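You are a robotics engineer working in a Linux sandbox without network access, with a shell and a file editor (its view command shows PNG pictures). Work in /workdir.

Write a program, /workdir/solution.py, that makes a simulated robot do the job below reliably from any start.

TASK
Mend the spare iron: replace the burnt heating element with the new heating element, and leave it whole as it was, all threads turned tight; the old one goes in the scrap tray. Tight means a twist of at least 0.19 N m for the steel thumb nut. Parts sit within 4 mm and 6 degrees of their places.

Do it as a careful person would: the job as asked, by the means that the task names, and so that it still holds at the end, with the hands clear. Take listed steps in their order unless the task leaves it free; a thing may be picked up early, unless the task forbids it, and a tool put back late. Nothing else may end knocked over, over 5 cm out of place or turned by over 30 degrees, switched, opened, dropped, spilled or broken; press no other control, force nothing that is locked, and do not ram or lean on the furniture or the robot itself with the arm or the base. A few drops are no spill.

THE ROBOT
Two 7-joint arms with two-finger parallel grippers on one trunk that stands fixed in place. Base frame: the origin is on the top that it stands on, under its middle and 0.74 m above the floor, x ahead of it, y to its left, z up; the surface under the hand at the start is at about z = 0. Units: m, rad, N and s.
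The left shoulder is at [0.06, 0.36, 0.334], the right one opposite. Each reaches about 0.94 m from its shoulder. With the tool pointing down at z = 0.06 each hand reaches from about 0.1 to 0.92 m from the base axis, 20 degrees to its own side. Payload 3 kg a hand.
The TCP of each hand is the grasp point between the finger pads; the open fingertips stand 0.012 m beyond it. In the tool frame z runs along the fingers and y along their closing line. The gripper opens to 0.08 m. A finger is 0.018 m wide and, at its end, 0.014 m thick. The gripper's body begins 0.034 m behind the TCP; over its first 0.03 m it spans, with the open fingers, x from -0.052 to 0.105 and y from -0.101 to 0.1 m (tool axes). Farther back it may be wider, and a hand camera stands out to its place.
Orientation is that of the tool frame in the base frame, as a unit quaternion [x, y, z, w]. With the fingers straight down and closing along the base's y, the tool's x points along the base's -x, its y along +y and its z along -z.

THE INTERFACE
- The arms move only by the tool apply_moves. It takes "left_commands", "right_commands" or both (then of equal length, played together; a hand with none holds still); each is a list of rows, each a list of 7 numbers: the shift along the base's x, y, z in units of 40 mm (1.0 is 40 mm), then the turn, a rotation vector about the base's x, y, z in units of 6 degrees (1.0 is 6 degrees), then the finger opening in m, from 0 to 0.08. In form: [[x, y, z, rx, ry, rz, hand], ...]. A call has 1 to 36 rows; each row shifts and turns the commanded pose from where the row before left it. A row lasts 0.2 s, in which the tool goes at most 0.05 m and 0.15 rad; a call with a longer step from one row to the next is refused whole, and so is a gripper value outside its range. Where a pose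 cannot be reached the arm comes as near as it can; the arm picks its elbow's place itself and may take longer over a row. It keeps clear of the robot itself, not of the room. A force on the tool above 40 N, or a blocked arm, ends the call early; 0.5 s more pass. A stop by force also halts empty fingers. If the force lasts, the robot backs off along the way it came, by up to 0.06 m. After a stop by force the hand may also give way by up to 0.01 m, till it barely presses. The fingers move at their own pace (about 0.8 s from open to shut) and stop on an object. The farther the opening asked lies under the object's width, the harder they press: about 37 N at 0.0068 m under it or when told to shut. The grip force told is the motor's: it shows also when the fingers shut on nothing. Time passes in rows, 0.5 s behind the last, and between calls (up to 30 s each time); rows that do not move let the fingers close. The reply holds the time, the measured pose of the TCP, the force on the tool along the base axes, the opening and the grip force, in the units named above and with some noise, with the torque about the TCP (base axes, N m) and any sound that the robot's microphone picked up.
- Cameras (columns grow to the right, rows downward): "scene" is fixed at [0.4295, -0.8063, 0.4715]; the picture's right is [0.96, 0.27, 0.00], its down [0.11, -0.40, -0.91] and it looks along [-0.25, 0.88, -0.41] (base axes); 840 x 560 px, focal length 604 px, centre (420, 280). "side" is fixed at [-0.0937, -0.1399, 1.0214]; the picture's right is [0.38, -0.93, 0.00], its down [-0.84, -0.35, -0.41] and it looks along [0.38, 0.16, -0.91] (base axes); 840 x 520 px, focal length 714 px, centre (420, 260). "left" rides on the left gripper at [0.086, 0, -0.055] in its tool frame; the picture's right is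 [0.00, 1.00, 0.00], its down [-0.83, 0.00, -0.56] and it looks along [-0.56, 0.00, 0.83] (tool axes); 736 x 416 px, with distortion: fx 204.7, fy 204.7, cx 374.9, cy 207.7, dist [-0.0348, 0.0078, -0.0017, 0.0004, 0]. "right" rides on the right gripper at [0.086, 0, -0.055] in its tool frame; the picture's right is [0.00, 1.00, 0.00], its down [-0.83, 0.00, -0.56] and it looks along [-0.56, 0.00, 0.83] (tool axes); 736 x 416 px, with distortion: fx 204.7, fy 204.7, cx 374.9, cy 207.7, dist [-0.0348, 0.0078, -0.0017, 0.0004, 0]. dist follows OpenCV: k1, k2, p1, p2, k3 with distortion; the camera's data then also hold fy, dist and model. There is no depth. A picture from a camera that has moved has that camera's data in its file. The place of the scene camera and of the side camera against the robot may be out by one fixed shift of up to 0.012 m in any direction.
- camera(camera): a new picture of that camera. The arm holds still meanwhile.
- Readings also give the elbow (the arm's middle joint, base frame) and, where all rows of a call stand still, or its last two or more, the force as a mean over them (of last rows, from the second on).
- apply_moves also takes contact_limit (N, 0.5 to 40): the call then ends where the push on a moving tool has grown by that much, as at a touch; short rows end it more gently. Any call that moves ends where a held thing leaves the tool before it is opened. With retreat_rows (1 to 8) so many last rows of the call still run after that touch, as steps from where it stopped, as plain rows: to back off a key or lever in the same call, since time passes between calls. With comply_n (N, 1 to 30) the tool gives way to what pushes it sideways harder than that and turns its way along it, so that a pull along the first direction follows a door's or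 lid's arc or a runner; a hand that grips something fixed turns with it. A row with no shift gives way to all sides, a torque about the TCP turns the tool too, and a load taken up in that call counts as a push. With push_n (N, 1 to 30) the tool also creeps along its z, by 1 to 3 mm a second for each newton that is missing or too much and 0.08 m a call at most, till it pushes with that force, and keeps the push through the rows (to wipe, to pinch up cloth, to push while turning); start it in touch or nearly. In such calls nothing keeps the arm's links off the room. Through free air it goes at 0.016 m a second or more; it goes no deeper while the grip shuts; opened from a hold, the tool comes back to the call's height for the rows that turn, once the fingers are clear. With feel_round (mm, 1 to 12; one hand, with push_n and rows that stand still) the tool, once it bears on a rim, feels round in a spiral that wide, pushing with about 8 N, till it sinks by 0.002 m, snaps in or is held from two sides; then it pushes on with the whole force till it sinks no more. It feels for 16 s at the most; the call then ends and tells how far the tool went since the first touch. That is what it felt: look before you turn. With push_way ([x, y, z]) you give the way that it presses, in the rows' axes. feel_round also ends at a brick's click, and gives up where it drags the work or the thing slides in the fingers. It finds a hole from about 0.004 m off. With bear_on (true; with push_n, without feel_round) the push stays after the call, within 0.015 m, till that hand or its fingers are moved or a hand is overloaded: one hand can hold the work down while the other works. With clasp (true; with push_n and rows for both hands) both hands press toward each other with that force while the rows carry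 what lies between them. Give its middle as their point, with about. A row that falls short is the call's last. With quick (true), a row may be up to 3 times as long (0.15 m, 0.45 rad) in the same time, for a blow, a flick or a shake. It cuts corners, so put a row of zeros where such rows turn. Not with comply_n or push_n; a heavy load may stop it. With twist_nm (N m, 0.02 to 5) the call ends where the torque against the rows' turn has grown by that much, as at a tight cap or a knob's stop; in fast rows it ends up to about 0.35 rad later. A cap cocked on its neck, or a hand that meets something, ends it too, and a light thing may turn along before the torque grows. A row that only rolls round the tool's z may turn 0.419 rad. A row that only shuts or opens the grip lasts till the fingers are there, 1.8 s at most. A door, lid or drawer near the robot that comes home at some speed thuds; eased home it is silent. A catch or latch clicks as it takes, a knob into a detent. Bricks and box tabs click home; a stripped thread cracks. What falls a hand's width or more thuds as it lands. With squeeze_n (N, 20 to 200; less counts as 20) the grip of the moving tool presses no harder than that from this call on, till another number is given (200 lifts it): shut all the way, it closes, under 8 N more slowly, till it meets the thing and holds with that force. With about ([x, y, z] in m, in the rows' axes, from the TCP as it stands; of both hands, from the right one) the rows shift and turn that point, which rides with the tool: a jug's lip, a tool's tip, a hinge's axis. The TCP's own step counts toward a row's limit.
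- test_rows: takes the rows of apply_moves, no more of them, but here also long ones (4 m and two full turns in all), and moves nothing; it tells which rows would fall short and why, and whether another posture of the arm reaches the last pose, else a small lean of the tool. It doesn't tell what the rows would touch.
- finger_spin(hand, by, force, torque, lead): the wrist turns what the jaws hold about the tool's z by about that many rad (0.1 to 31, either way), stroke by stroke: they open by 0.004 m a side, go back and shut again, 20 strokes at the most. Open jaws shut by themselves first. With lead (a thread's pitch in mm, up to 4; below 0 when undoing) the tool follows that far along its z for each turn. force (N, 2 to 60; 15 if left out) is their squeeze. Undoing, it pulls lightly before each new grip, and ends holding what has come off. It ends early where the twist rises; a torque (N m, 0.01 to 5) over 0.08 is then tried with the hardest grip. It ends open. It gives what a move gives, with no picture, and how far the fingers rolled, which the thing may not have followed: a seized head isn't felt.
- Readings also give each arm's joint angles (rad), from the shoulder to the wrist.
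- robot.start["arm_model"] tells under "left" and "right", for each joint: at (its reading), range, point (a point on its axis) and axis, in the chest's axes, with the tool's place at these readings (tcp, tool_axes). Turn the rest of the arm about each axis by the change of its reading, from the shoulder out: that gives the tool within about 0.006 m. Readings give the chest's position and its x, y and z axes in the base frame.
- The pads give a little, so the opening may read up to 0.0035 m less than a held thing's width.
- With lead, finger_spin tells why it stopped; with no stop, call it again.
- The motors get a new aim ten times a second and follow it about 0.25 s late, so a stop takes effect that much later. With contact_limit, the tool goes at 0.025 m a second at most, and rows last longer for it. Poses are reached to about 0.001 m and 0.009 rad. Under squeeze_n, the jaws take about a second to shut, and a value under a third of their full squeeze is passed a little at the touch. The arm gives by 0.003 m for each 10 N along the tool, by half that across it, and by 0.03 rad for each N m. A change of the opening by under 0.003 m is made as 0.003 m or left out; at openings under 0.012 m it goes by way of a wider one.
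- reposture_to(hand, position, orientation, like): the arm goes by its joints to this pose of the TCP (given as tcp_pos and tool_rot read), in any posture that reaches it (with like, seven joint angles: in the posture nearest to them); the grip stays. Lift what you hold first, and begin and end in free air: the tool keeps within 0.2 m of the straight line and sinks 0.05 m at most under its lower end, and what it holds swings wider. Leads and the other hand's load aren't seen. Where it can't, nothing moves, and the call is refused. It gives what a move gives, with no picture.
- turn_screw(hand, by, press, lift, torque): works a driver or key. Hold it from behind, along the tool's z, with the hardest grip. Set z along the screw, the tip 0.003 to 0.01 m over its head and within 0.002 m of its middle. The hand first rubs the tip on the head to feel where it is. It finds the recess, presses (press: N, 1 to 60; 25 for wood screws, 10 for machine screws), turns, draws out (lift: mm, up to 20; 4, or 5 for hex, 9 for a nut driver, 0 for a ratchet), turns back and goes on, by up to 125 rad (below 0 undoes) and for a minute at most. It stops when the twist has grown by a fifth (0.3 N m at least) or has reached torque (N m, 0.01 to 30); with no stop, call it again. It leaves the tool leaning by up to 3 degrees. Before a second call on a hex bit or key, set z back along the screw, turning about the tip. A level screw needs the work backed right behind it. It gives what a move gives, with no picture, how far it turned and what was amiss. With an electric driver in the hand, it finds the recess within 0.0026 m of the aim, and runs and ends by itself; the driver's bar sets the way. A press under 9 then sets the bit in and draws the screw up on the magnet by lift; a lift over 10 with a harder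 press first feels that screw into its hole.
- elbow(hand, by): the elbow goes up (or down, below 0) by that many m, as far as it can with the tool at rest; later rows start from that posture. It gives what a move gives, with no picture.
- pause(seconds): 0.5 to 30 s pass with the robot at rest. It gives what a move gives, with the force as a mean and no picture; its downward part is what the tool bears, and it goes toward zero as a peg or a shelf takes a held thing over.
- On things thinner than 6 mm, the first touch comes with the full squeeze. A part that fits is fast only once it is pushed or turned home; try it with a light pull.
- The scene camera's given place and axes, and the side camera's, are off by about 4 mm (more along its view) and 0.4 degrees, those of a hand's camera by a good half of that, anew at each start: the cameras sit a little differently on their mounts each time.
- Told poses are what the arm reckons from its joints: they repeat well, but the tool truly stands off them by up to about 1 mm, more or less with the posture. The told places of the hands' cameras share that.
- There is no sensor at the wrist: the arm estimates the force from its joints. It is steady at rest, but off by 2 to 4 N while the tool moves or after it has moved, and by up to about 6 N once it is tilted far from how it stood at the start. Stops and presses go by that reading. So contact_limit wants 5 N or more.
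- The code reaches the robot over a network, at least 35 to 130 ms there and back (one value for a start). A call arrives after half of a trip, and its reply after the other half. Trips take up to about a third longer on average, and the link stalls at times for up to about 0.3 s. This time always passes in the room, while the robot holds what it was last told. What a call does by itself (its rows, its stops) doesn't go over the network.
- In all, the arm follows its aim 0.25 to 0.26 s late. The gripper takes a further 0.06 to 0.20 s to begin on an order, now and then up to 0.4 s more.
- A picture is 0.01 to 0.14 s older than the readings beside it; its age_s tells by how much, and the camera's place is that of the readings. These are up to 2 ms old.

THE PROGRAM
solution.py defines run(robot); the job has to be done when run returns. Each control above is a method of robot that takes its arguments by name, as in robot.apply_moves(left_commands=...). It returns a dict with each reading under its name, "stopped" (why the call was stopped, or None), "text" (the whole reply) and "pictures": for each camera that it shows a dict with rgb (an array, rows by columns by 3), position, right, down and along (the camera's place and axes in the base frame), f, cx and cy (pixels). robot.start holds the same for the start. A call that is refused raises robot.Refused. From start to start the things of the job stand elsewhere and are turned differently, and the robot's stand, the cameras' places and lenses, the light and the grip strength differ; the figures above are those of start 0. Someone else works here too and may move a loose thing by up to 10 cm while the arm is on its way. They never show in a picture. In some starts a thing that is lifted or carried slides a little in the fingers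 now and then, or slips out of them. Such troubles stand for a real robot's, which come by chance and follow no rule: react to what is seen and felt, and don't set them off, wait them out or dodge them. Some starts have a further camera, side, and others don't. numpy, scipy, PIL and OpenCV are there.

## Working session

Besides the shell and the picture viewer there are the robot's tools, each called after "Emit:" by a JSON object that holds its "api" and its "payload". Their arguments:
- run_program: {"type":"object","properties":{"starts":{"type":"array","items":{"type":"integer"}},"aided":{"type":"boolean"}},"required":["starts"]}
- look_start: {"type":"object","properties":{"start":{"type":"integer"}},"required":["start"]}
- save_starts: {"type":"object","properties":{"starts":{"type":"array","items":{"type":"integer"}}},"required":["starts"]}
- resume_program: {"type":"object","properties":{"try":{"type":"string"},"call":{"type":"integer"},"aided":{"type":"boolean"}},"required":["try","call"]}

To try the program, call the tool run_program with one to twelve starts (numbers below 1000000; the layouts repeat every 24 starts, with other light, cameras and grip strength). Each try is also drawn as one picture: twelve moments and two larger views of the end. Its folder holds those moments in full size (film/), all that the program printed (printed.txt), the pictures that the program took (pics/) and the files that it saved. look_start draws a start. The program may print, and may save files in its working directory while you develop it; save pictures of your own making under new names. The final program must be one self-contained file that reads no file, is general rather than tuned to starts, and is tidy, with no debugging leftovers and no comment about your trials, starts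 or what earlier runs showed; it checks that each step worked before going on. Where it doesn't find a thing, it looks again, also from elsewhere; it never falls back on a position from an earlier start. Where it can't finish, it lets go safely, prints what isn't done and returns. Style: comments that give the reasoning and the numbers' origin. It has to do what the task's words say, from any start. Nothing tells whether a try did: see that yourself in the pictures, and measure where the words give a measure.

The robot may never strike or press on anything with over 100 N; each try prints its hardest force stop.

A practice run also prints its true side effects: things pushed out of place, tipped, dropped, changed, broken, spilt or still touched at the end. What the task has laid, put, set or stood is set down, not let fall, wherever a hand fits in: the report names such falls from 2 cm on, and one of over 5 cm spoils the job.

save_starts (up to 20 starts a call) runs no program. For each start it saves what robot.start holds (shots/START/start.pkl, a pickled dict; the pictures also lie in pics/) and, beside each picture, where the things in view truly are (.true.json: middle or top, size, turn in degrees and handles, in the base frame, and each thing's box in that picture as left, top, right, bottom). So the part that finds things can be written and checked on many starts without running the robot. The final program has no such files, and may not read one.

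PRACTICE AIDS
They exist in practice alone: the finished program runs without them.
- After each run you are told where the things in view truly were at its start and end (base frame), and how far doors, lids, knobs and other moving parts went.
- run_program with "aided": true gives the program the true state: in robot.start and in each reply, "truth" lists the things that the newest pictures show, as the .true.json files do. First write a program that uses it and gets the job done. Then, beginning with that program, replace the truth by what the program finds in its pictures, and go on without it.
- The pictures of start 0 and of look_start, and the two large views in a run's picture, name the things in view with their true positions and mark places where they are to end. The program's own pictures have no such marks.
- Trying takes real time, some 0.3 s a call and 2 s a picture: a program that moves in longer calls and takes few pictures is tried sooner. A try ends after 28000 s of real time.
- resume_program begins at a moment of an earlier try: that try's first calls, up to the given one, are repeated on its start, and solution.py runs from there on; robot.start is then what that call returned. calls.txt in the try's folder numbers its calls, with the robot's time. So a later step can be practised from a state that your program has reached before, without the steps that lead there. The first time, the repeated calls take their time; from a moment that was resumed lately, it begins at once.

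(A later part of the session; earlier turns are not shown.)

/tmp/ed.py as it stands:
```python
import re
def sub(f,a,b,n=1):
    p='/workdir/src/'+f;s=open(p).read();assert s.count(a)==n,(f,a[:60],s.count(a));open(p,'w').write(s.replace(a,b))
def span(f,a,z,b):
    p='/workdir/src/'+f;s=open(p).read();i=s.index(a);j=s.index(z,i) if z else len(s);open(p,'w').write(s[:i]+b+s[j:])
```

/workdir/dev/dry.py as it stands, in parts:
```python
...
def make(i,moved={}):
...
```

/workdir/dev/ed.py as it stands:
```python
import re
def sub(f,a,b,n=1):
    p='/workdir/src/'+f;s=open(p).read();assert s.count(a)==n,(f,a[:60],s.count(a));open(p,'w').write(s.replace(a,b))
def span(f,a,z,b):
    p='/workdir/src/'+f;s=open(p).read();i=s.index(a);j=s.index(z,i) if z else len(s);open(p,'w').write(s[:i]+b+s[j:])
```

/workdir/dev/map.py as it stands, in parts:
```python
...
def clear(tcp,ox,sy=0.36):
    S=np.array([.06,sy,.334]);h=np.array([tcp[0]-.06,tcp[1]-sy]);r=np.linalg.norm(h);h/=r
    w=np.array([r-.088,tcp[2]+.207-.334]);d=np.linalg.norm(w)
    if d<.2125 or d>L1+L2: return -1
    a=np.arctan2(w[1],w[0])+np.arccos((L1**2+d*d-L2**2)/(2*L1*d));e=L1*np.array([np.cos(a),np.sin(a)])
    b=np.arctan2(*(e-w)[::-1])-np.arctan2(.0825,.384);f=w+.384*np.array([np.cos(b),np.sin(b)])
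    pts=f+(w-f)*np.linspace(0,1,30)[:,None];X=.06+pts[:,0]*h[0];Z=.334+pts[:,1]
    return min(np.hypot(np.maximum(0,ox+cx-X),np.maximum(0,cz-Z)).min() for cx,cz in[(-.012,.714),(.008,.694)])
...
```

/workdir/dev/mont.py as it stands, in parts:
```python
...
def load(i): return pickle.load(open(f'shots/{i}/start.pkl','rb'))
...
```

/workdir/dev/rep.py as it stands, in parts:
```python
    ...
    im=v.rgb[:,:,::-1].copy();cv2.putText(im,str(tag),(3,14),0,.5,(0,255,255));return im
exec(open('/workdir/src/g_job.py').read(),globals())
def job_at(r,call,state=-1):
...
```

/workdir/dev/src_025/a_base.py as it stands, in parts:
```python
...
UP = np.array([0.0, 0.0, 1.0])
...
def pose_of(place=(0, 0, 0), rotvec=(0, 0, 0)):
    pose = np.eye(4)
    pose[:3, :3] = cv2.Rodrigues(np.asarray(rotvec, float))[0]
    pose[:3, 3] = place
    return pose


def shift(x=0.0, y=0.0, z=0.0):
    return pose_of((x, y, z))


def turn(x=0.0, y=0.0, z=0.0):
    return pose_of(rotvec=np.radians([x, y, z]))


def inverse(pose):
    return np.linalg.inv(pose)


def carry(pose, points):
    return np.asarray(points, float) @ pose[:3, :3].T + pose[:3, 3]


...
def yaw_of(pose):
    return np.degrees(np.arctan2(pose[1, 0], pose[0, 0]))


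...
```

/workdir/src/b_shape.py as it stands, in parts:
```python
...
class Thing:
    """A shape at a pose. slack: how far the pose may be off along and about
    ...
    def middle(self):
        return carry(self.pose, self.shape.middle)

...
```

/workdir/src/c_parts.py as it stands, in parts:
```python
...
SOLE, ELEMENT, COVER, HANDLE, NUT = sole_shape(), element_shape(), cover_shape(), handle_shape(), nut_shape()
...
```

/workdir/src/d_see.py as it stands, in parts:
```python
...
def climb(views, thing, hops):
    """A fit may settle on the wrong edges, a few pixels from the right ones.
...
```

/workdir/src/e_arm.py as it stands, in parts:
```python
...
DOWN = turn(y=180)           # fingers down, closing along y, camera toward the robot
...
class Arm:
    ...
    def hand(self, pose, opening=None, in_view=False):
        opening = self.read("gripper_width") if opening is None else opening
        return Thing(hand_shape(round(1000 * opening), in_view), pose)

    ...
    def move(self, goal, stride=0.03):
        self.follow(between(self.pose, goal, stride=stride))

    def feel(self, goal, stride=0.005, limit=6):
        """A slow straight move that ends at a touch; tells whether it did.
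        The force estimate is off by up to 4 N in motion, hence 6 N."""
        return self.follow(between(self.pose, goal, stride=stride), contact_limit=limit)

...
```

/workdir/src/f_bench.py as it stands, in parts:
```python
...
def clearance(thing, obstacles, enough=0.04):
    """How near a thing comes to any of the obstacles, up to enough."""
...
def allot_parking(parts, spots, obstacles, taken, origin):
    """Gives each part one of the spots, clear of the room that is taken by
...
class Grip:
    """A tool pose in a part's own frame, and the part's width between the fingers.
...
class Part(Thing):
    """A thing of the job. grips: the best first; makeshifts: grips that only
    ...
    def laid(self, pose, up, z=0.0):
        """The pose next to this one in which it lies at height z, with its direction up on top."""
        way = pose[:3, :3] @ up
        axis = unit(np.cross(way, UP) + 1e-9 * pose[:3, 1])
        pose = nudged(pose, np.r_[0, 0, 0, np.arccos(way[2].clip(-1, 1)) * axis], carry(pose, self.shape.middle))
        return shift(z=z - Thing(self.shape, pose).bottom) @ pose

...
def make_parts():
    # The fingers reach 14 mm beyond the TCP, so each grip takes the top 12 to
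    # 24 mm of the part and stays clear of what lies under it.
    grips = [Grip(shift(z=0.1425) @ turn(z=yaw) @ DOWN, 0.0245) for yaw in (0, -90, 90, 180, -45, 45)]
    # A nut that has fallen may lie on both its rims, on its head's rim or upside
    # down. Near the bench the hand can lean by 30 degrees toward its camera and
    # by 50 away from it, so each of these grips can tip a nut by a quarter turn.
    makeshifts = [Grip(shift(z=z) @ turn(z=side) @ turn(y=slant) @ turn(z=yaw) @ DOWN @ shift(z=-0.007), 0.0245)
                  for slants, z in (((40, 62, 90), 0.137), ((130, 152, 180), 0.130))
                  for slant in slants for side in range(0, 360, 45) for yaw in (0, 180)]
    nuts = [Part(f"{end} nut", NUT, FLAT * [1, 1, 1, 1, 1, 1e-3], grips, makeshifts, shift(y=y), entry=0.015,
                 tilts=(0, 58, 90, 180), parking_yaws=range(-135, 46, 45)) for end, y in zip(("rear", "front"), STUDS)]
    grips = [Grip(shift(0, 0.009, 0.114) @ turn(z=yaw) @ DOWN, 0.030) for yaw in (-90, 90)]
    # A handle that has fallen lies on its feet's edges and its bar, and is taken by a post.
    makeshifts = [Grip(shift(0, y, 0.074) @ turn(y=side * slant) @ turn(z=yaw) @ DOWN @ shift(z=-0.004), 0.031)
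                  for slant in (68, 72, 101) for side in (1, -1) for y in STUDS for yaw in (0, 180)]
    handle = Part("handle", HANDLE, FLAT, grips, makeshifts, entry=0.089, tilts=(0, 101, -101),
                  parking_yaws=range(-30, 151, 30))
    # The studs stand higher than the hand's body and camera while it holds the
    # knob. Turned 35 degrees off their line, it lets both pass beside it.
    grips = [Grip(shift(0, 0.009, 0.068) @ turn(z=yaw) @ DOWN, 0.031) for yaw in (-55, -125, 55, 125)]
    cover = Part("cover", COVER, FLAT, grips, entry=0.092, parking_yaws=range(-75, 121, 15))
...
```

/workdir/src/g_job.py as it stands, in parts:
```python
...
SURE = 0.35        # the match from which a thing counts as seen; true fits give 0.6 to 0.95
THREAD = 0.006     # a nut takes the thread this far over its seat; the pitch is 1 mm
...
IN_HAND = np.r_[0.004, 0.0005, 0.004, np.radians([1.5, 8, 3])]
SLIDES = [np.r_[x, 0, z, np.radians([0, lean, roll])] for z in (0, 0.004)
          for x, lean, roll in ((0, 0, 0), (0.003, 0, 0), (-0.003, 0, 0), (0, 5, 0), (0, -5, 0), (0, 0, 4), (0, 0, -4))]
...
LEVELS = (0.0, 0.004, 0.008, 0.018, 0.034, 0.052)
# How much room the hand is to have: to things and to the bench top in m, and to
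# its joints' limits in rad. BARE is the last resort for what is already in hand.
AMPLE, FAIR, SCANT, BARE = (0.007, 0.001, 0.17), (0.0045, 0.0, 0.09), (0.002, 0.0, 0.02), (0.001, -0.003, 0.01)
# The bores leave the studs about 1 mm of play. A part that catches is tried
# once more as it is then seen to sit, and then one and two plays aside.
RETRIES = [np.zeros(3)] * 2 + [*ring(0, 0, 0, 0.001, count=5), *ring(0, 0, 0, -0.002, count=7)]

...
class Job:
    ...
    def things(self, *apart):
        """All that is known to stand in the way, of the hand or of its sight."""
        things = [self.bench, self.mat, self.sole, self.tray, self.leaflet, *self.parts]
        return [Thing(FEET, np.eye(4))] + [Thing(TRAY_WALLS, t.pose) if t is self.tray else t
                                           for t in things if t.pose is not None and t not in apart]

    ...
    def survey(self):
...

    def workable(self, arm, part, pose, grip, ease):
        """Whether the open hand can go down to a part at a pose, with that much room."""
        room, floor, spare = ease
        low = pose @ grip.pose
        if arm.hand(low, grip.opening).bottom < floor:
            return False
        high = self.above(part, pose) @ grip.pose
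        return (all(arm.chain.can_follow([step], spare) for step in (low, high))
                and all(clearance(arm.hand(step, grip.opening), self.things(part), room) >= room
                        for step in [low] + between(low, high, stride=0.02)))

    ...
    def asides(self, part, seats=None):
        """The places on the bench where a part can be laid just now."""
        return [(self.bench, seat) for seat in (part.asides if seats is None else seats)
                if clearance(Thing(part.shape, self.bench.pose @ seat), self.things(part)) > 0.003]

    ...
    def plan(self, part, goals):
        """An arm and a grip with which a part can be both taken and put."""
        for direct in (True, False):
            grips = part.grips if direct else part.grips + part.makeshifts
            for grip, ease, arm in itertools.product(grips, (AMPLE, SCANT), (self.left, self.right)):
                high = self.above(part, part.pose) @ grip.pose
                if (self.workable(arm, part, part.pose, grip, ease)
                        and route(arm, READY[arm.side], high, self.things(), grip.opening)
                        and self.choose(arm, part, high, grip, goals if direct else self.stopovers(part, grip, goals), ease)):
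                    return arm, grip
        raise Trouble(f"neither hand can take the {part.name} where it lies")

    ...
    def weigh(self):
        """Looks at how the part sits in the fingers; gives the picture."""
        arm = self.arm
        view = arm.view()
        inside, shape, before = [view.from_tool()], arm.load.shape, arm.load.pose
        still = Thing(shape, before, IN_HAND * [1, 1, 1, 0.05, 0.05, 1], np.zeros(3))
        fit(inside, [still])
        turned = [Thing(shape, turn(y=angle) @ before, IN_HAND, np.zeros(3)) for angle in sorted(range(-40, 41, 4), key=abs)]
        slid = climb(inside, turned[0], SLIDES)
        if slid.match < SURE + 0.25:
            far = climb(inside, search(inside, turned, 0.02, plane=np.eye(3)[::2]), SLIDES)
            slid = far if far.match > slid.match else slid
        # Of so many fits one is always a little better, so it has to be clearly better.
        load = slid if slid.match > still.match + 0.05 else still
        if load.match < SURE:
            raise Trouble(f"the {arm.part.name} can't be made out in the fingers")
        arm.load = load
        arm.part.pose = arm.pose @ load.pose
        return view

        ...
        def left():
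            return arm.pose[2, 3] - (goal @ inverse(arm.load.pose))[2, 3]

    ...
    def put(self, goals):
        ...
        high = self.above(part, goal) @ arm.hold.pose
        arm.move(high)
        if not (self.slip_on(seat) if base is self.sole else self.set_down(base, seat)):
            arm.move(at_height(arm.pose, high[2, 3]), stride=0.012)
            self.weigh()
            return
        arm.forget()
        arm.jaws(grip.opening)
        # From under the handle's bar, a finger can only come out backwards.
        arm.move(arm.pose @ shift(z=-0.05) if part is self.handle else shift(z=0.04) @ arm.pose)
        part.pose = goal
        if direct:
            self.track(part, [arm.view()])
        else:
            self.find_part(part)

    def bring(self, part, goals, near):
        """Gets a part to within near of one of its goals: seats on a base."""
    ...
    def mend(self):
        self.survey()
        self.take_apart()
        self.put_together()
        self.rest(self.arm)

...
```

```bash
cd /workdir/dev; cat > dry3.py <<'E'
# dry test of fallen parts: python3 dry3.py nut|handle first last
import dry as D,sys,time,os
from dry import *
D.VERB=bool(os.environ.get('V'))
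def case(kind,n,verbose=False):
    rng=np.random.default_rng(n);i=n%24
    R,j=make(i);j.survey()
    aside=[j.cover,j.handle,*j.nuts[::-1]]
    hands=[j.left.hand(p@j.burnt.grips[0].pose) for p in (j.burnt.pose,j.tray.pose@shift(z=.004)@j.burnt.upright)]
    allot_parking(aside,j.parking,j.things(*aside),hands+[j.tray],j.bench.pose[:3,3])
    back=rng.random()<.5
    part=j.handle if kind=='handle' else j.nuts[int(rng.integers(2))]
    for nut in j.nuts:
        if kind=='handle' or part is j.nuts[1]: nut.pose=j.bench.pose@nut.asides[0]
    if back: j.burnt.pose=j.tray.pose@shift(z=.004)@j.burnt.upright;j.new.pose=j.sole.pose
    a,b=carry(j.sole.pose@part.seat,part.shape.middle),carry(j.bench.pose@part.asides[0],part.shape.middle)
    while True:
        p=a+(b-a)*rng.random()+rng.normal(size=3)*.025;t=rng.choice(part.tilts[1:])
        pose=part.laid(pose_of(p)@turn(z=rng.uniform(-180,180))@pose_of(-part.shape.middle),carry(turn(y=t),UP))
        for z in LEVELS[:3]:
            q=carry(inverse(j.tray.pose),p);m=carry(inverse(j.mat.pose),p)
            if z==(.004 if abs(q[0])<.065 and abs(q[1])<.11 else .008 if abs(m[0])<.077 and abs(m[1])<.13 else 0):break
        part.pose=shift(z=z)@pose
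        if clearance(part,j.things(part))>0.0005:break
    p=part.middle.round(3);t0=time.time();j.out.clear()
    goals=[(j.sole,shift(z=THREAD*(kind=='nut'))@part.seat@turn(z=y)) for y in ((0,-90,90,180) if kind=='nut' else (0,))] if back else j.asides(part)
    try: j.bring(part,goals,.004);res='ok'
    except Trouble as e:
        res='FAIL '+str(e)
        if verbose: traceback.print_exc()
    print(n,'back' if back else 'out',p,'z',z,'tilt',t,' '.join(j.out),res,f'cpu {time.time()-t0:.0f} room {(R.worst[7:]*1000).round().astype(int).tolist()}',flush=True)
    return j,part,goals
if __name__=='__main__':
    for n in range(int(sys.argv[2]),int(sys.argv[3])): case(sys.argv[1],n)
E
export OMP_NUM_THREADS=1; (timeout 560 python3 dry3.py nut 0 30 > d1.txt 2>&1 & timeout 560 python3 dry3.py handle 0 24 > d2.txt 2>&1; wait); cut -c1-200 d1.txt d2.txt
```

```text
0 out [0.306 0.054 0.02 ] z 0.008 tilt 58  FAIL neither hand can take the front nut where it lies cpu 0 room [62, 32, 49, 215]
1 out [0.329 0.037 0.013] z 0.0 tilt 90  FAIL neither hand can take the front nut where it lies cpu 0 room [55, 3, 23, 215]
2 back [0.437 0.248 0.012] z 0.0 tilt 58  FAIL neither hand can take the rear nut where it lies cpu 0 room [49, 19, 46, 215]
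3 back [0.461 0.285 0.012] z 0.0 tilt 58 r:l7 [12>0] r:l0 ok cpu 4 room [35, 3, 7, 15]
4 out [0.383 0.435 0.013] z 0.0 tilt 90 f:l7 [12>0] f:l1 ok cpu 2 room [2, 32, 49, 9]
5 out [0.376 0.219 0.012] z 0.004 tilt 180 r:l70 [98>90] r:l38 [58>58] r:l7 [12>0] r:l0 ok cpu 6 room [1, 4, 16, 9]
6 out [0.387 0.122 0.013] z 0.0 tilt 90 f:l39 [66>58] f:l22 [12>0] f:l0 ok cpu 4 room [2, 11, 45, 25]
7 out [0.329 0.202 0.013] z 0.004 tilt 180 f:l71 [180>180] f:l63 [102>90] f:l7 [12>0] f:l0 ok cpu 7 room [0, 0, 13, 18]
8 back [0.36  0.139 0.009] z 0.0 tilt 180 r:l92 [180>180] r:l67 [102>90] r:l38 [58>58] r:l7 [12>0] r:l0 ok cpu 9 room [0, 3, 16, 15]
9 out [0.414 0.121 0.012] z 0.0 tilt 58 f:l7 [12>0] f:l0 ok cpu 2 room [4, 3, 23, 14]
10 out [0.465 0.277 0.012] z 0.0 tilt 58 r:l6 [8>0] r:l0 ok cpu 1 room [0, 3, 23, 11]
11 back [0.303 0.012 0.02 ] z 0.008 tilt 58  FAIL neither hand can take the front nut where it lies cpu 0 room [55, 3, 23, 215]
12 back [0.305 0.054 0.021] z 0.008 tilt 90  FAIL neither hand can take the front nut where it lies cpu 0 room [62, 32, 49, 215]
13 out [0.358 0.134 0.008] z 0.0 tilt 180 f:l74 [98>90] f:l22(3s) [12>0] f:l4 ok cpu 8 room [1, 3, 49, 10]
14 out [0.423 0.153 0.013] z 0.0 tilt 90 f:l38 [58>58] f:l7 [12>0] f:l0 ok cpu 3 room [17, 3, 30, 12]
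15 out [0.445 0.292 0.008] z 0.0 tilt 180 f:l57 [102>90] f:l23 [58>58] f:l7 [12>0] f:l0 ok cpu 4 room [0, 18, 46, 33]
16 out [0.49  0.307 0.008] z 0.0 tilt 180 f:l55 [102>90] f:l38 [58>58] f:l7 [12>0] f:l0 ok cpu 7 room [1, 11, 45, 4]
17 out [0.328 0.076 0.016] z 0.008 tilt 180 r:l71 [180>180] r:l65 [102>90] r:l38 [58>58] r:l7 [12>0] r:l0 ok cpu 10 room [35, 4, 46, 13]
18 back [0.337 0.231 0.013] z 0.004 tilt 180 r:l88 [180>180] r:l65 [102>90] r:l38 [58>58] r:l7 [12>0] r:l0 ok cpu 11 room [1, 24, 75, 11]
19 back [0.332 0.069 0.008] z 0.0 tilt 180 r:l77 [180>180] r:l61 [102>90] r:l22 [12>0] r:l0 ok cpu 9 room [5, 32, 49, 5]
20 back [0.541 0.353 0.013] z 0.0 tilt 90 r:l7 [12>0] r:l0 ok cpu 2 room [6, 3, 30, 30]
21 out [0.437 0.296 0.013] z 0.0 tilt 90 r:l22 [12>0] r:l0 ok cpu 2 room [0, 32, 49, 38]
22 back [0.359 0.02  0.02 ] z 0.008 tilt 58 f:l6 [8>0] f:l0 ok cpu 2 room [22, 3, 30, 13]
23 out [0.428 0.008 0.012] z 0.0 tilt 58  FAIL neither hand can take the rear nut where it lies cpu 0 room [45, 3, 30, 215]
24 back [0.271 0.106 0.008] z 0.0 tilt 180 f:l88 [180>180] f:l67 [102>90] f:l22 [12>0] f:l0 ok cpu 7 room [0, 32, 49, 6]
25 back [0.397 0.07  0.012] z 0.0 tilt 58  FAIL neither hand can take the front nut where it lies cpu 0 room [55, 3, 23, 215]
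26 back [0.437 0.061 0.008] z 0.0 tilt 180 f:l88 [180>180] f:l67 [102>90] f:l39 [66>58] f:l7 [12>0] f:l1 ok cpu 8 room [2, 19, 46, 7]
27 out [0.517 0.287 0.012] z 0.0 tilt 58 r:l6 [8>0] r:l1 ok cpu 2 room [0, 3, 23, 15]
28 out [0.325 0.086 0.009] z 0.0 tilt 180  FAIL neither hand can take the rear nut where it lies cpu 1 room [62, 32, 49, 215]
29 back [0.362 0.116 0.017] z 0.004 tilt 90  FAIL neither hand can take the front nut where it lies cpu 0 room [36, 4, 31, 215]
0 out [0.422 0.306 0.024] z 0.0 tilt 101 h:l18(6s) [101>101] h:l2 [8>0] h:l0 ok cpu 9 room [1, 32, 49, 21]
1 out [0.4   0.324 0.021] z 0.0 tilt -101 h:l7(4s) [8>0] h:l0 ok cpu 11 room [2, 3, 3, 55]
2 back [0.41  0.4   0.021] z 0.0 tilt -101 h:l7 [12>0] h:l0 ok cpu 4 room [2, 10, 46, 34]
3 back [0.441 0.355 0.021] z 0.0 tilt -101 h:l22 [101>101] h:l7 [8>0] h:l0 ok cpu 4 room [1, 1, 23, 16]
4 out [0.427 0.325 0.024] z 0.0 tilt 101 h:l2 [8>0] h:l0 ok cpu 1 room [1, 20, 49, 9]
5 out [0.515 0.263 0.021] z 0.0 tilt -101 h:l24 [101>101] h:l9 [8>0] h:l1 ok cpu 4 room [2, 4, 31, 26]
6 out [0.531 0.297 0.021] z 0.0 tilt -101 h:l22 [101>101] h:l7 [8>0] h:l0 ok cpu 6 room [3, 11, 45, 11]
7 out [0.47  0.232 0.024] z 0.0 tilt 101 h:l4 [8>0] h:l0 ok cpu 3 room [5, 0, 13, 45]
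8 back [0.379 0.321 0.024] z 0.0 tilt 101 h:l2 [8>0] h:l0 ok cpu 2 room [1, 3, 23, -22]
9 out [0.404 0.224 0.021] z 0.0 tilt -101 h:l22 [101>101] h:l7 [8>0] h:l0 ok cpu 3 room [2, 3, 23, 21]
10 out [0.36  0.366 0.021] z 0.0 tilt -101 h:l7 [8>0] h:l0 ok cpu 2 room [2, 3, 23, 32]
11 back [0.436 0.272 0.021] z 0.0 tilt -101 h:l7 [8>0] h:l0 ok cpu 4 room [0, -1, 23, 10]
12 back [0.538 0.324 0.024] z 0.0 tilt 101 h:l18 [101>101] h:l2 [16>0] h:l0 ok cpu 5 room [1, 22, 49, 4]
13 out [0.413 0.351 0.021] z 0.0 tilt -101 h:l7 [8>0] h:l0 ok cpu 3 room [1, 32, 49, 37]
14 out [0.47  0.221 0.024] z 0.0 tilt 101 h:l18 [101>101] h:l2 [8>0] h:l0 ok cpu 2 room [1, 3, 30, 38]
15 out [0.455 0.203 0.024] z 0.0 tilt 101 h:l18 [101>101] h:l4 [8>0] h:l0 ok cpu 5 room [1, 18, 46, 38]
16 out [0.386 0.46  0.024] z 0.0 tilt 101 h:l2 [8>0] h:l0 ok cpu 2 room [3, 11, 45, 33]
17 out [0.497 0.378 0.021] z 0.0 tilt -101 h:l24 [101>101] h:l9 [8>0] h:l0 ok cpu 4 room [6, 19, 46, 29]
18 back [0.346 0.518 0.024] z 0.0 tilt 101 h:l2 [8>0] h:l0 ok cpu 3 room [2, 6, 75, 11]
19 back [0.44  0.366 0.024] z 0.0 tilt 101 h:l2 [8>0] h:l0 ok cpu 2 room [1, 21, 49, 60]
20 back [0.467 0.367 0.024] z 0.0 tilt 101 h:l2 [12>0] h:l0 ok cpu 2 room [0, 3, 30, 77]
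21 out [0.345 0.465 0.021] z 0.0 tilt -101 h:l22 [101>101] h:l7 [8>0] h:l1 ok cpu 6 room [2, 32, 49, 15]
22 back [0.499 0.282 0.024] z 0.0 tilt 101 h:l18 [101>101] h:r2 [16>0] h:l0 ok cpu 8 room [2, 3, 30, 59]
23 out [0.501 0.227 0.024] z 0.0 tilt 101 h:l18 [101>101] h:l2 [8>0] h:l0 ok cpu 5 room [0, 3, 30, 20]
```

```bash
cd /workdir/dev; cat > t30.py <<'E'
from dry3 import *
np.set_printoptions(precision=0,suppress=True,linewidth=200)
for n in (0,1,2,11,12,23,25,28,29):
    j,part,goals=case('nut',n)
    print('  rel iron',carry(inverse(j.sole.pose),part.middle)*1000,'gap',round(clearance(part,j.things(part,j.mat),.1)*1000),'yaw',round(yaw_of(part.pose)))
    o=[]
    # any vertical hand
    for yaw in range(0,180,15):
        best=-1
        for lean in (0,20,-20,35,-35):
            P=pose_of(part.middle)@turn(z=yaw)@turn(y=lean)@DOWN@shift(z=-.007)
            best=max(best,clearance(j.left.hand(P,.04),j.things(part,j.mat)))
        o.append(best*1000)
    print('  ',np.array(o))
E
OMP_NUM_THREADS=1 python3 t30.py | cut -c1-150
```

```text
0 out [0. 0. 0.] z 0.008 tilt 58  FAIL neither hand can take the front nut where it lies cpu 0 room [62, 32, 49, 215]
  rel iron [ 71. 104.  20.] gap 6 yaw 53
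   [  5.   8.   5.   2.  -0.  -5.  -7. -10. -12. -12.  -3.  -0.]
1 out [0. 0. 0.] z 0.0 tilt 90  FAIL neither hand can take the front nut where it lies cpu 0 room [55, 3, 23, 215]
  rel iron [ 94. 137.  13.] gap 11 yaw -41
   [ 1. -4. -6. -3. -1.  3.  6.  5. -2. -2.  1.  2.]
2 back [0. 0. 0.] z 0.0 tilt 58  FAIL neither hand can take the rear nut where it lies cpu 0 room [49, 19, 46, 215]
  rel iron [152. 298.  12.] gap 15 yaw 66
   [ 5. -1. -1. -1. -1. -0. -1. -1. -1.  3. 10. 13.]
11 back [0. 0. 0.] z 0.008 tilt 58  FAIL neither hand can take the front nut where it lies cpu 0 room [55, 3, 23, 215]
  rel iron [ 68. 112.  20.] gap 8 yaw -69
   [  3.   8.   9.   5.   2.  -1.  -4.  -8.  -9. -13.  -5.  -1.]
12 back [0. 0. 0.] z 0.008 tilt 90  FAIL neither hand can take the front nut where it lies cpu 0 room [62, 32, 49, 215]
  rel iron [ 70. 104.  21.] gap 6 yaw 88
   [  4.   7.   5.   2.  -1.  -4.  -7. -11. -12. -13.  -5.  -0.]
23 out [0. 0. 0.] z 0.0 tilt 58  FAIL neither hand can take the rear nut where it lies cpu 0 room [45, 3, 30, 215]
  rel iron [143. 108.  12.] gap 24 yaw 126
   [ 10.  10.  -0.  -7.  -6. -17. -21. -15. -10.  -8.   4.  10.]
25 back [0. 0. 0.] z 0.0 tilt 58  FAIL neither hand can take the front nut where it lies cpu 0 room [55, 3, 23, 215]
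  rel iron [162. 170.  12.] gap 22 yaw -53
   [ 15.  10.   6.   0.  -8. -21. -24.  -9.   2.   5.   8.   5.]
28 out [0. 0. 0.] z 0.0 tilt 180  FAIL neither hand can take the rear nut where it lies cpu 1 room [62, 32, 49, 215]
  rel iron [ 90. 136.   9.] gap 19 yaw -45
   [-6. -4. -3. -4. -0.  5.  3.  1. -5. -6. -3. -5.]
29 back [0. 0. 0.] z 0.004 tilt 90  FAIL neither hand can take the front nut where it lies cpu 0 room [36, 4, 31, 215]
  rel iron [ 27. 216.  17.] gap 3 yaw -78
   [-1.  5. -0.  0. -1. -4. -1. -1. -1. -1. -3. -2.]
```

```bash
cd /workdir; cat > /tmp/e3.py <<'E'
import sys;sys.path.insert(0,'/workdir/dev')
from ed import *
span('f_bench.py','    # A nut that has fallen','    nuts = [Part(','''    # A nut that has fallen may lie on both its rims, on its head's rim or upside
    # down. Near the bench the hand can lean by 30 degrees toward its camera and
    # by 50 away from it, so a slanting grip can tip it by a quarter turn.
    ways = [(slant, z, side, yaw) for slant, z in ((40, 0.137), (62, 0.137), (130, 0.13), (152, 0.13))
            for side in range(0, 360, 45) for yaw in (0, 180)]
    # Out of a tight corner it is first fetched by an upright hand, turned any way.
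    ways += [(slant, 0.1345, 0, yaw + off) for slant in (0, 62, 90, 180) for off in (0, 20, -20, 45) for yaw in (0, 180, 90, -90)]
    makeshifts = [Grip(shift(z=z) @ turn(z=side) @ turn(y=slant) @ turn(z=yaw) @ DOWN @ shift(z=-0.007), 0.018)
                  for slant, z, side, yaw in sorted(ways, key=lambda way: way[0])]
''')
sub('g_job.py','''        turned = [Thing(shape, turn(y=angle) @ before, IN_HAND, np.zeros(3)) for angle in sorted(range(-40, 41, 4), key=abs)]
        slid = climb(inside, turned[0], SLIDES)
        if slid.match < SURE + 0.25:
''','''        slid = climb(inside, Thing(shape, before, IN_HAND, np.zeros(3)), SLIDES)
        if slid.match < SURE + 0.25:
            turned = [Thing(shape, turn(*angle * axis) @ before, IN_HAND, np.zeros(3))
                      for angle in sorted(range(-45, 46, 5), key=abs) for axis in np.eye(3)]
''')
E
python3 /tmp/e3.py; cd dev; export OMP_NUM_THREADS=1; (timeout 560 python3 dry3.py nut 0 40 > d1.txt 2>&1 & V=1 timeout 560 python3 dry3.py handle 8 9 > d2.txt 2>&1;  timeout 500 python3 dry3.py nut 40 75 >> d2.txt 2>&1; wait); grep -h -v " ok " d1.txt d2.txt | cut -c1-200; cat d1.txt d2.txt | grep -c " ok "; cat d1.txt d2.txt | awk '{n=gsub(/>/,">"); if(n>3)print}' | cut -c1-200;  cat d1.txt d2.txt | grep -E "room.*-[0-9]{2}|room.*-[3-9]" | cut -c1-200
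```

```text
8 back [0.36  0.139 0.009] z 0.0 tilt 180  FAIL neither hand can take the rear nut where it lies cpu 0 room [54, 3, 23, 215]
14 out [0.423 0.153 0.013] z 0.0 tilt 90  FAIL neither hand can take the front nut where it lies cpu 0 room [45, 3, 30, 215]
18 back [0.337 0.231 0.013] z 0.004 tilt 180  FAIL neither hand can take the rear nut where it lies cpu 0 room [39, 37, 75, 215]
29 back [0.362 0.116 0.017] z 0.004 tilt 90  FAIL neither hand can take the front nut where it lies cpu 0 room [36, 4, 31, 215]
    25 left [0.415 0.314 0.037] yaw 45 tilt 60 sh 607 tall -7 mast 377 head 199 swing 51/48 put>move>follow>play>call ['h:l2']
    26 left [0.43  0.329 0.05 ] yaw 45 tilt 60 sh 626 tall -22 mast 391 head 198 swing 51/48 reach_round>jaws>play>call ['h:l0']
    27 left [0.43  0.329 0.071] yaw 45 tilt 60 sh 624 tall -21 mast 389 head 185 swing 51/48 reach_round>travel>follow>play>call ['h:l0']
41 out [0.31  0.188 0.012] z 0.004 tilt 180  FAIL neither hand can take the front nut where it lies cpu 0 room [49, 19, 46, 215]
42 out [0.326 0.145 0.008] z 0.0 tilt 180  FAIL neither hand can take the front nut where it lies cpu 1 room [39, 37, 75, 215]
50 out [0.374 0.02  0.013] z 0.0 tilt 90  FAIL neither hand can take the front nut where it lies cpu 0 room [49, 19, 46, 215]
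68 back [0.359 0.125 0.012] z 0.004 tilt 180  FAIL neither hand can take the front nut where it lies cpu 1 room [45, 3, 30, 215]
69 out [0.496 0.242 0.013] z 0.0 tilt 90  FAIL neither hand can take the front nut where it lies cpu 0 room [62, 32, 49, 215]
72 out [0.349 0.319 0.017] z 0.004 tilt 90  FAIL neither hand can take the front nut where it lies cpu 0 room [62, 32, 49, 215]
66
26 back [0.437 0.061 0.008] z 0.0 tilt 180 f:l125 [180>180] f:l87 [102>90] f:l71 [66>58] f:l23 [12>0] f:l1 ok cpu 10 room [0, 19, 46, 7]
28 out [0.325 0.086 0.009] z 0.0 tilt 180 r:l125 [180>180] r:l87 [102>90] r:l70 [58>58] r:l23 [12>0] r:l0 ok cpu 8 room [5, 0, 49, 1]
    25 left [0.415 0.314 0.037] yaw 45 tilt 60 sh 607 tall -7 mast 377 head 199 swing 51/48 put>move>follow>play>call ['h:l2']
    27 left [0.43  0.329 0.071] yaw 45 tilt 60 sh 624 tall -21 mast 389 head 185 swing 51/48 reach_round>travel>follow>play>call ['h:l0']
8 back [0.379 0.321 0.024] z 0.0 tilt 101 h:l2 [8>0] h:l0 ok cpu 2 room [1, 3, 23, -22]
```

```bash
cd /workdir/dev; cat > t30.py <<'E'
from dry3 import *
np.set_printoptions(precision=0,suppress=True,linewidth=200)
for n in (8,14,18,29,41,42,50,68,69,72):
    j,part,goals=case('nut',n)
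    print('  rel iron',carry(inverse(j.sole.pose),part.middle)*1000,'tray',carry(inverse(j.tray.pose),part.middle)*1000,'gap',round(clearance(part,j.things(part,j.mat),.1)*1000),'yaw',round(yaw_of(part.pose)))
    o=[]
    for k,g in enumerate(part.makeshifts):
        h=j.left.hand(part.pose@g.pose,g.opening)
        if h.bottom>0:
            c=[(clearance(h,[t]),getattr(t,'name','?')[:4]) for t in j.things(part)]
            o.append((round(min(c)[0]*1000,1),min(c)[1],round(g.slant),int(j.workable(j.left,part,part.pose,g,SCANT))))
    print('  ',sorted(o)[::-1][:6])
E
OMP_NUM_THREADS=1 python3 t30.py | sed 's/np.float64//g' | cut -c1-190
```

```text
8 back [0. 0. 0.] z 0.0 tilt 180  FAIL neither hand can take the rear nut where it lies cpu 1 room [54, 3, 23, 215]
  rel iron [125. 239.   9.] tray [ 79. -73.   9.] gap 2 yaw 67
   [((-0.7), '?', 180, 0), ((-0.7), '?', 180, 0), ((-0.9), '?', 180, 0), ((-0.9), '?', 180, 0), ((-1.2), '?', 180, 0), ((-1.2), '?', 180, 0)]
14 out [0. 0. 0.] z 0.0 tilt 90  FAIL neither hand can take the front nut where it lies cpu 0 room [45, 3, 30, 215]
  rel iron [138. 253.  13.] tray [ 80. -71.  13.] gap 2 yaw 96
   [((1.0), '?', 90, 0), ((1.0), '?', 90, 0), ((-0.5), '?', 90, 0), ((-0.5), '?', 90, 0), ((-0.7), '?', 90, 0), ((-0.7), '?', 90, 0)]
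18 back [0. 0. 0.] z 0.004 tilt 180  FAIL neither hand can take the rear nut where it lies cpu 0 room [39, 37, 75, 215]
  rel iron [  2. 231.  13.] tray [-42. -95.  13.] gap 1 yaw -128
   [((0.7), '?', 180, 0), ((0.7), '?', 180, 0), ((0.5), '?', 180, 0), ((0.5), '?', 180, 0), ((0.4), '?', 152, 0), ((0.4), '?', 152, 0)]
29 back [0. 0. 0.] z 0.004 tilt 90  FAIL neither hand can take the front nut where it lies cpu 0 room [36, 4, 31, 215]
  rel iron [ 27. 216.  17.] tray [-40. -59.  17.] gap 3 yaw -78
   [((-0.4), '?', 90, 0), ((-0.4), '?', 90, 0), ((-1.4), 'burn', 90, 0), ((-1.4), 'burn', 90, 0), ((-2.5), 'burn', 90, 0), ((-2.5), 'burn', 90, 0)]
41 out [0. 0. 0.] z 0.004 tilt 180  FAIL neither hand can take the front nut where it lies cpu 0 room [49, 19, 46, 215]
  rel iron [ 25. 238.  12.] tray [-48. -79.  12.] gap 2 yaw 21
   [((0.7), '?', 180, 0), ((0.7), '?', 180, 0), ((0.1), '?', 180, 0), ((-0.3), '?', 152, 0), ((-0.5), '?', 180, 0), ((-0.5), '?', 180, 0)]
42 out [0. 0. 0.] z 0.0 tilt 180  FAIL neither hand can take the front nut where it lies cpu 1 room [39, 37, 75, 215]
  rel iron [ -9. 145.   8.] tray [ -45. -182.    8.] gap 21 yaw 56
   [((1.5), 'hand', 152, 0), ((0.5), 'mat', 180, 0), ((-1.6), 'cove', 180, 0), ((-2.2), 'mat', 152, 0), ((-2.2), 'mat', 152, 0), ((-2.3), 'mat', 152, 0)]
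50 out [0. 0. 0.] z 0.0 tilt 90  FAIL neither hand can take the front nut where it lies cpu 1 room [49, 19, 46, 215]
  rel iron [89. 70. 13.] tray [ 116. -214.   13.] gap 16 yaw -55
   [((-1.0), 'mat', 90, 0), ((-1.0), 'mat', 90, 0), ((-1.0), 'mat', 90, 0), ((-1.0), 'mat', 90, 0), ((-1.0), 'mat', 90, 0), ((-6.3), 'hand', 90, 0)]
68 back [0. 0. 0.] z 0.004 tilt 180  FAIL neither hand can take the front nut where it lies cpu 1 room [45, 3, 30, 215]
  rel iron [ 74. 225.  12.] tray [ -6. -48.  12.] gap 2 yaw -154
   [((-0.5), 'burn', 152, 0), ((-2.0), 'burn', 152, 0), ((-2.0), 'burn', 152, 0), ((-2.0), 'burn', 152, 0), ((-2.4), 'burn', 152, 0), ((-2.4), 'burn', 152, 0)]
69 out [0. 0. 0.] z 0.0 tilt 90  FAIL neither hand can take the front nut where it lies cpu 0 room [62, 32, 49, 215]
  rel iron [261. 292.  13.] tray [224.  -7.  13.] gap 86 yaw 172
   [(40.0, '?', 90, 0), (40.0, '?', 90, 0), ((23.7), 'leaf', 90, 0), ((22.6), 'leaf', 90, 0), ((3.6), 'leaf', 90, 0), ((3.0), 'leaf', 90, 0)]
72 out [0. 0. 0.] z 0.004 tilt 90  FAIL neither hand can take the front nut where it lies cpu 0 room [62, 32, 49, 215]
  rel iron [114. 369.  17.] tray [49. 92. 17.] gap 3 yaw 58
   [((0.5), '?', 90, 0), ((0.5), '?', 90, 0), ((0.5), '?', 90, 0), ((-0.1), '?', 90, 0), ((-0.6), '?', 62, 0), ((-0.8), '?', 90, 0)]
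```

```bash
cd /workdir; cat > /tmp/e4.py <<'E'
import sys;sys.path.insert(0,'/workdir/dev')
from ed import *
f='g_job.py'
sub(f,'''    def workable(''','''    def leaving(self, part, pose):
        """Where the hand goes once it has let go. From under the handle's bar,
        a finger can only come out backwards."""
        return pose @ shift(z=-0.05) if part is self.handle else shift(z=0.04) @ pose

    def workable(''')
sub(f,'for step in (low, high))','for step in (low, high, self.leaving(part, low)))')
sub(f,'''        # From under the handle's bar, a finger can only come out backwards.
        arm.move(arm.pose @ shift(z=-0.05) if part is self.handle else shift(z=0.04) @ arm.pose)
''','''        arm.move(self.leaving(part, arm.pose))
''')
sub(f,'''        for direct in (True, False):
            grips = part.grips if direct else part.grips + part.makeshifts
            for grip, ease, arm in itertools.product(grips, (AMPLE, SCANT), (self.left, self.right)):''','''        for direct, eases in ((True, (AMPLE, SCANT)), (False, (AMPLE, SCANT)), (False, (GRAZING,))):
            grips = part.grips if direct else part.grips + part.makeshifts
            for grip, ease, arm in itertools.product(grips, eases, (self.left, self.right)):''')
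span(f,'# How much room the hand','# The bores leave','''# How much room the hand is to have: to things and to the bench top in m, and to
# its joints' limits in rad. The last resorts are BARE for what is in hand, and
# GRAZING for what is to be taken: the hand is drawn a little large, and goes by feel.
AMPLE, FAIR, SCANT = (0.007, 0.001, 0.17), (0.0045, 0.0, 0.09), (0.002, 0.0, 0.02)
BARE, GRAZING = (0.001, -0.003, 0.01), (-0.0015, 0.0, 0.01)
''')
E
python3 /tmp/e4.py; cd dev; export OMP_NUM_THREADS=1; cat > t31.py <<'E'
from dry3 import *
for n in (8,14,18,29,41,42,50,68,72): case('nut',n)
E
(timeout 560 python3 t31.py > d1.txt 2>&1 & timeout 560 python3 dry3.py handle 8 30 > d2.txt 2>&1; wait); cut -c1-170 d1.txt;  grep -c " ok " d2.txt; grep -v " ok " d2.txt;  grep -E "room.*-[0-9]{2}|room.*-[3-9]" d2.txt
```

```text
8 back [0.36  0.139 0.009] z 0.0 tilt 180 r:r108 [180>180] r:l93 [102>90] r:l38 [12>0] r:l0 ok cpu 9 room [8, 3, 23, 19]
14 out [0.423 0.153 0.013] z 0.0 tilt 90 f:l70 [58>58] f:l23 [12>0] f:l0 ok cpu 3 room [17, 3, 30, 11]
18 back [0.337 0.231 0.013] z 0.004 tilt 180 r:l109 [180>180] r:l91 [102>90] r:l39 [58>58] r:l23 [12>0] r:l0 ok cpu 10 room [23, 17, 75, 11]
29 back [0.362 0.116 0.017] z 0.004 tilt 90 f:l80 [90>90] f:l38 [12>0] f:l0 ok cpu 5 room [2, 4, 31, 11]
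41 out [0.31  0.188 0.012] z 0.004 tilt 180 f:l107(4s) [180>180] f:l93 [102>90] f:l38 [12>0] f:l0 ok cpu 11 room [1, 19, 46, 15]
42 out [0.326 0.145 0.008] z 0.0 tilt 180 f:l117 [180>180] f:l99 [102>90] f:l39 [58>58] f:l23 [12>0] f:l0 ok cpu 12 room [7, 11, 75, 7]
50 out [0.374 0.02  0.013] z 0.0 tilt 90 f:l73 [90>90] f:l23 [12>0] f:l1 [0>0] f:l0 ok cpu 8 room [3, 19, 46, 8]
68 back [0.359 0.125 0.012] z 0.004 tilt 180 f:l110(3s) [98>90] f:l70 [58>58] f:l23 [12>0] f:l0 ok cpu 15 room [3, 3, 30, 4]
72 out [0.349 0.319 0.017] z 0.004 tilt 90 f:l78 [90>90] f:l54 [58>58] f:l22 [8>0] f:l1 ok cpu 8 room [7, 32, 49, 6]
21
25 back [0.421 0.328 0.024] z 0.0 tilt 101 h:r2 [16>0] h:l0 FAIL the right hand has no clear way to [ 0.33 -0.14  0.22] cpu 3 room [44, -13, 19, 34]
25 back [0.421 0.328 0.024] z 0.0 tilt 101 h:r2 [16>0] h:l0 FAIL the right hand has no clear way to [ 0.33 -0.14  0.22] cpu 3 room [44, -13, 19, 34]
```

```bash
cd /workdir; cat > /tmp/e5.py <<'E'
import sys;sys.path.insert(0,'/workdir/dev')
from ed import *
f='g_job.py'
sub(f,'''        for direct, eases in ((True, (AMPLE, SCANT)), (False, (AMPLE, SCANT)), (False, (GRAZING,))):
            grips = part.grips if direct else part.grips + part.makeshifts
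            for grip, ease, arm in itertools.product(grips, eases, (self.left, self.right)):''','''        both = (self.left, self.right)
        # Only the elements have stopovers on the right hand's side.
        for direct, eases, arms in ((True, (AMPLE, SCANT), both),
                                    (False, (AMPLE, SCANT), both if part.shape is ELEMENT else both[:1]),
                                    (False, (GRAZING,), both)):
            grips = part.grips if direct else part.grips + part.makeshifts
            for grip, ease, arm in itertools.product(grips, eases, arms):''')
E
python3 /tmp/e5.py; cd dev; export OMP_NUM_THREADS=1; cat > dry4.py <<'E'
# dry run with slides in the fingers
import dry as D,sys,time,os
from dry import *
D.VERB=bool(os.environ.get('V'))
def case(n,verbose=False):
    rng=np.random.default_rng(n);R,j=make(n%24);t=time.time()
    def weigh():
        a=j.arm
        if rng.random()<.12 and (a.load.pose@a.grip.pose)[2,3]<.008:
            d=shift(rng.normal()*.001,0,rng.uniform(0,.006))@turn(y=rng.uniform(-7,7),z=rng.uniform(-5,5)*(a.part is j.cover))
            a.load.pose=d@a.load.pose;a.part.pose=a.pose@a.load.pose;j.out.append('~')
    j.weigh=weigh
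    try: j.mend();res='ok'
    except Trouble as e:
        res='FAIL '+str(e)
        if verbose: traceback.print_exc()
    print(n,' '.join(j.out).replace(' ~','~'),res,f'cpu {time.time()-t:.0f} joint {R.worst[:7].min():.2f} room {(R.worst[7:]*1000).round().astype(int).tolist()}',flush=True)
    return j
if __name__=='__main__':
    for n in range(int(sys.argv[1]),int(sys.argv[2])): case(n,int(sys.argv[2])-int(sys.argv[1])==1)
E
(timeout 570 python3 dry4.py 0 12 > d1.txt 2>&1 & timeout 570 python3 dry4.py 12 24 > d2.txt 2>&1; wait); cut -c1-200 d1.txt d2.txt
```

```text
0 r:l0 f:l0~ h:l0 c:l0~ b:l0 n:r5(9s) [0>0] n:l0~ c:l0 h:l0 f:l0 f:l0 r:l0 r:l0 f:l0 ok cpu 34 joint 0.01 room [2, 1, 49, 49]
1 r:l0 f:l0 h:l0 c:l0 b:l0~ n:l0 c:l0 h:l0 f:l0~~ f:l0 r:l0 r:l0 f:l0 ok cpu 18 joint 0.07 room [0, 0, 23, 23]
2 r:l0 f:l0~ h:l0 c:l0 b:l0 n:r19 [0>0] n:l0 c:l0 h:l0~ f:l0 f:l0 r:l0 r:l0 f:l0 ok cpu 24 joint 0.04 room [0, 4, 46, 30]
3 r:l0~ f:l0 h:l0~ c:l0 b:l0 n:r0~ c:l0~ h:l0 f:l0 f:l0 r:l0~ r:l0 f:l0 ok cpu 19 joint 0.06 room [0, 1, 23, 41]
4 r:l0 f:l1~ h:l0 c:l0 b:l0 n:r0 c:l0 h:l0 f:l1 f:l0 r:l0 r:l0 f:l0 ok cpu 16 joint 0.05 room [1, 4, 49, 33]
5 r:l0 f:l0 h:l0~ c:l0 b:l0 n:r0 c:l0~ h:l0~ f:l0 f:l0 r:l0 r:l0 f:l0 ok cpu 21 joint 0.07 room [1, 0, 31, 27]
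6 r:l0 f:l0 h:l0 c:l0 b:l0 n:r0~~ c:l0~ h:l0 f:l0 f:l0 r:l0~ r:l0 f:l0 ok cpu 22 joint 0.06 room [0, 4, 45, 40]
7 r:l0 f:l0 h:l0 c:l0~ b:l0 n:r10 [0>0] n:r0 c:l0~ h:l0~~ f:l0~ f:l0 r:l0~ r:l0 f:l0 ok cpu 25 joint 0.01 room [0, 0, 1, 30]
8 r:l0 f:l0 h:l0 c:l0 b:l0~ n:r0 c:l0 h:l0~ f:l0~~ f:l0 r:l0 r:l0 f:l0 ok cpu 20 joint 0.02 room [1, 0, 23, 25]
9 r:l0 f:l0 h:l0 c:l0 b:l0~ n:r16(4s) [0>0] n:r0 c:l0 h:l0~~ f:l0~ f:l0 r:l0 r:l0 f:l0 ok cpu 27 joint 0.01 room [0, 2, 23, 40]
10 r:l0 f:l0 h:l0 c:l0 b:l0 n:l0 c:l0 h:l0 f:l0 f:l0 r:l0 r:l0 f:l0 ok cpu 20 joint 0.06 room [1, 0, 23, 34]
11 r:l0 f:l0~ h:l0 c:l0 b:l0 n:r0 c:l0 h:l0 f:l0~ f:l0 r:l0~ r:l0 f:l0 ok cpu 19 joint 0.04 room [1, -1, 23, 41]
12 r:l0 f:l0 h:l0 c:l0~ b:l0~ n:r0 c:l0~ h:l0~ f:l0 f:l0 r:l0 r:l0 f:l0 ok cpu 18 joint 0.06 room [0, 1, 49, 41]
13 r:l0 f:l0 h:l0~ c:l0 b:l0~~ n:l0 c:l0~~ h:l0 f:l0 f:l0 r:l0 r:l0 f:l0 ok cpu 18 joint 0.08 room [2, 0, 26, 37]
14 r:l0 f:l0 h:l0 c:l0 b:l0 n:l0~ c:l0 h:l0~ f:l0 f:l0 r:l0 r:l0 f:l0 ok cpu 20 joint 0.08 room [1, 0, 9, 11]
15 r:l0 f:l0~ h:l0 c:l0 b:l0 n:r0~ c:l0 h:l0~ f:l0~~ f:l0 r:l0 r:l0 f:l0 ok cpu 27 joint 0.03 room [1, 0, 46, 13]
16 r:l0 f:l0~ h:l0~ c:l0 b:l0 n:r0 c:l0 h:l0~ f:l0~ f:l0 r:l0~ r:l0 f:l0 ok cpu 22 joint 0.05 room [2, 3, 45, 62]
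17 r:l0 f:l0 h:l0 c:l0 b:l0~ n:r16~ [0>0] n:l0 c:l0 h:l0 f:l0 f:l0 r:l0 r:l0 f:l0 ok cpu 24 joint 0.01 room [0, 1, 46, 34]
18 r:l0 f:l0~ h:l0 c:l0 b:l0 n:r0~ c:l0~ h:l0~ f:l0 f:l0 r:l0~ r:l0 f:l0 ok cpu 20 joint 0.02 room [0, 2, 75, 13]
19 r:l0 f:l0~ h:l0 c:l0 b:l0 n:r0 c:l0~ h:l0~ f:l0 f:l0 r:l0~ r:l0 f:l0 ok cpu 18 joint 0.05 room [0, 4, 49, 9]
20 r:l0 f:l0 h:l0~ c:l0 b:l0~ n:r1~ [0>0] n:r0 c:l0~ h:l0~ f:l0 f:l0 r:l0~ r:l0 f:l0 ok cpu 27 joint 0.02 room [1, 1, 30, 42]
21 r:l0 f:l0~ h:l0 c:l0 b:l0 n:r2(3s) c:l0~ h:l0 f:l0 f:l0 r:l0~ r:l0 f:l0 ok cpu 28 joint 0.01 room [0, 1, 49, 8]
22 r:l0 f:l0~ h:l0~ c:l0 b:l0~ n:r1(5s)~ [0>0] n:r0 c:l0~~ h:l0 f:l0 f:l0 r:l0 r:l0 f:l0 ok cpu 31 joint 0.01 room [0, 1, 30, 46]
23 r:l0 f:l0~ h:l0 c:l0 b:l0~ n:r0~~ c:l0 h:l0 f:l0 f:l0 r:l0~ r:l0 f:l0 ok cpu 19 joint 0.07 room [0, 1, 30, 48]
```

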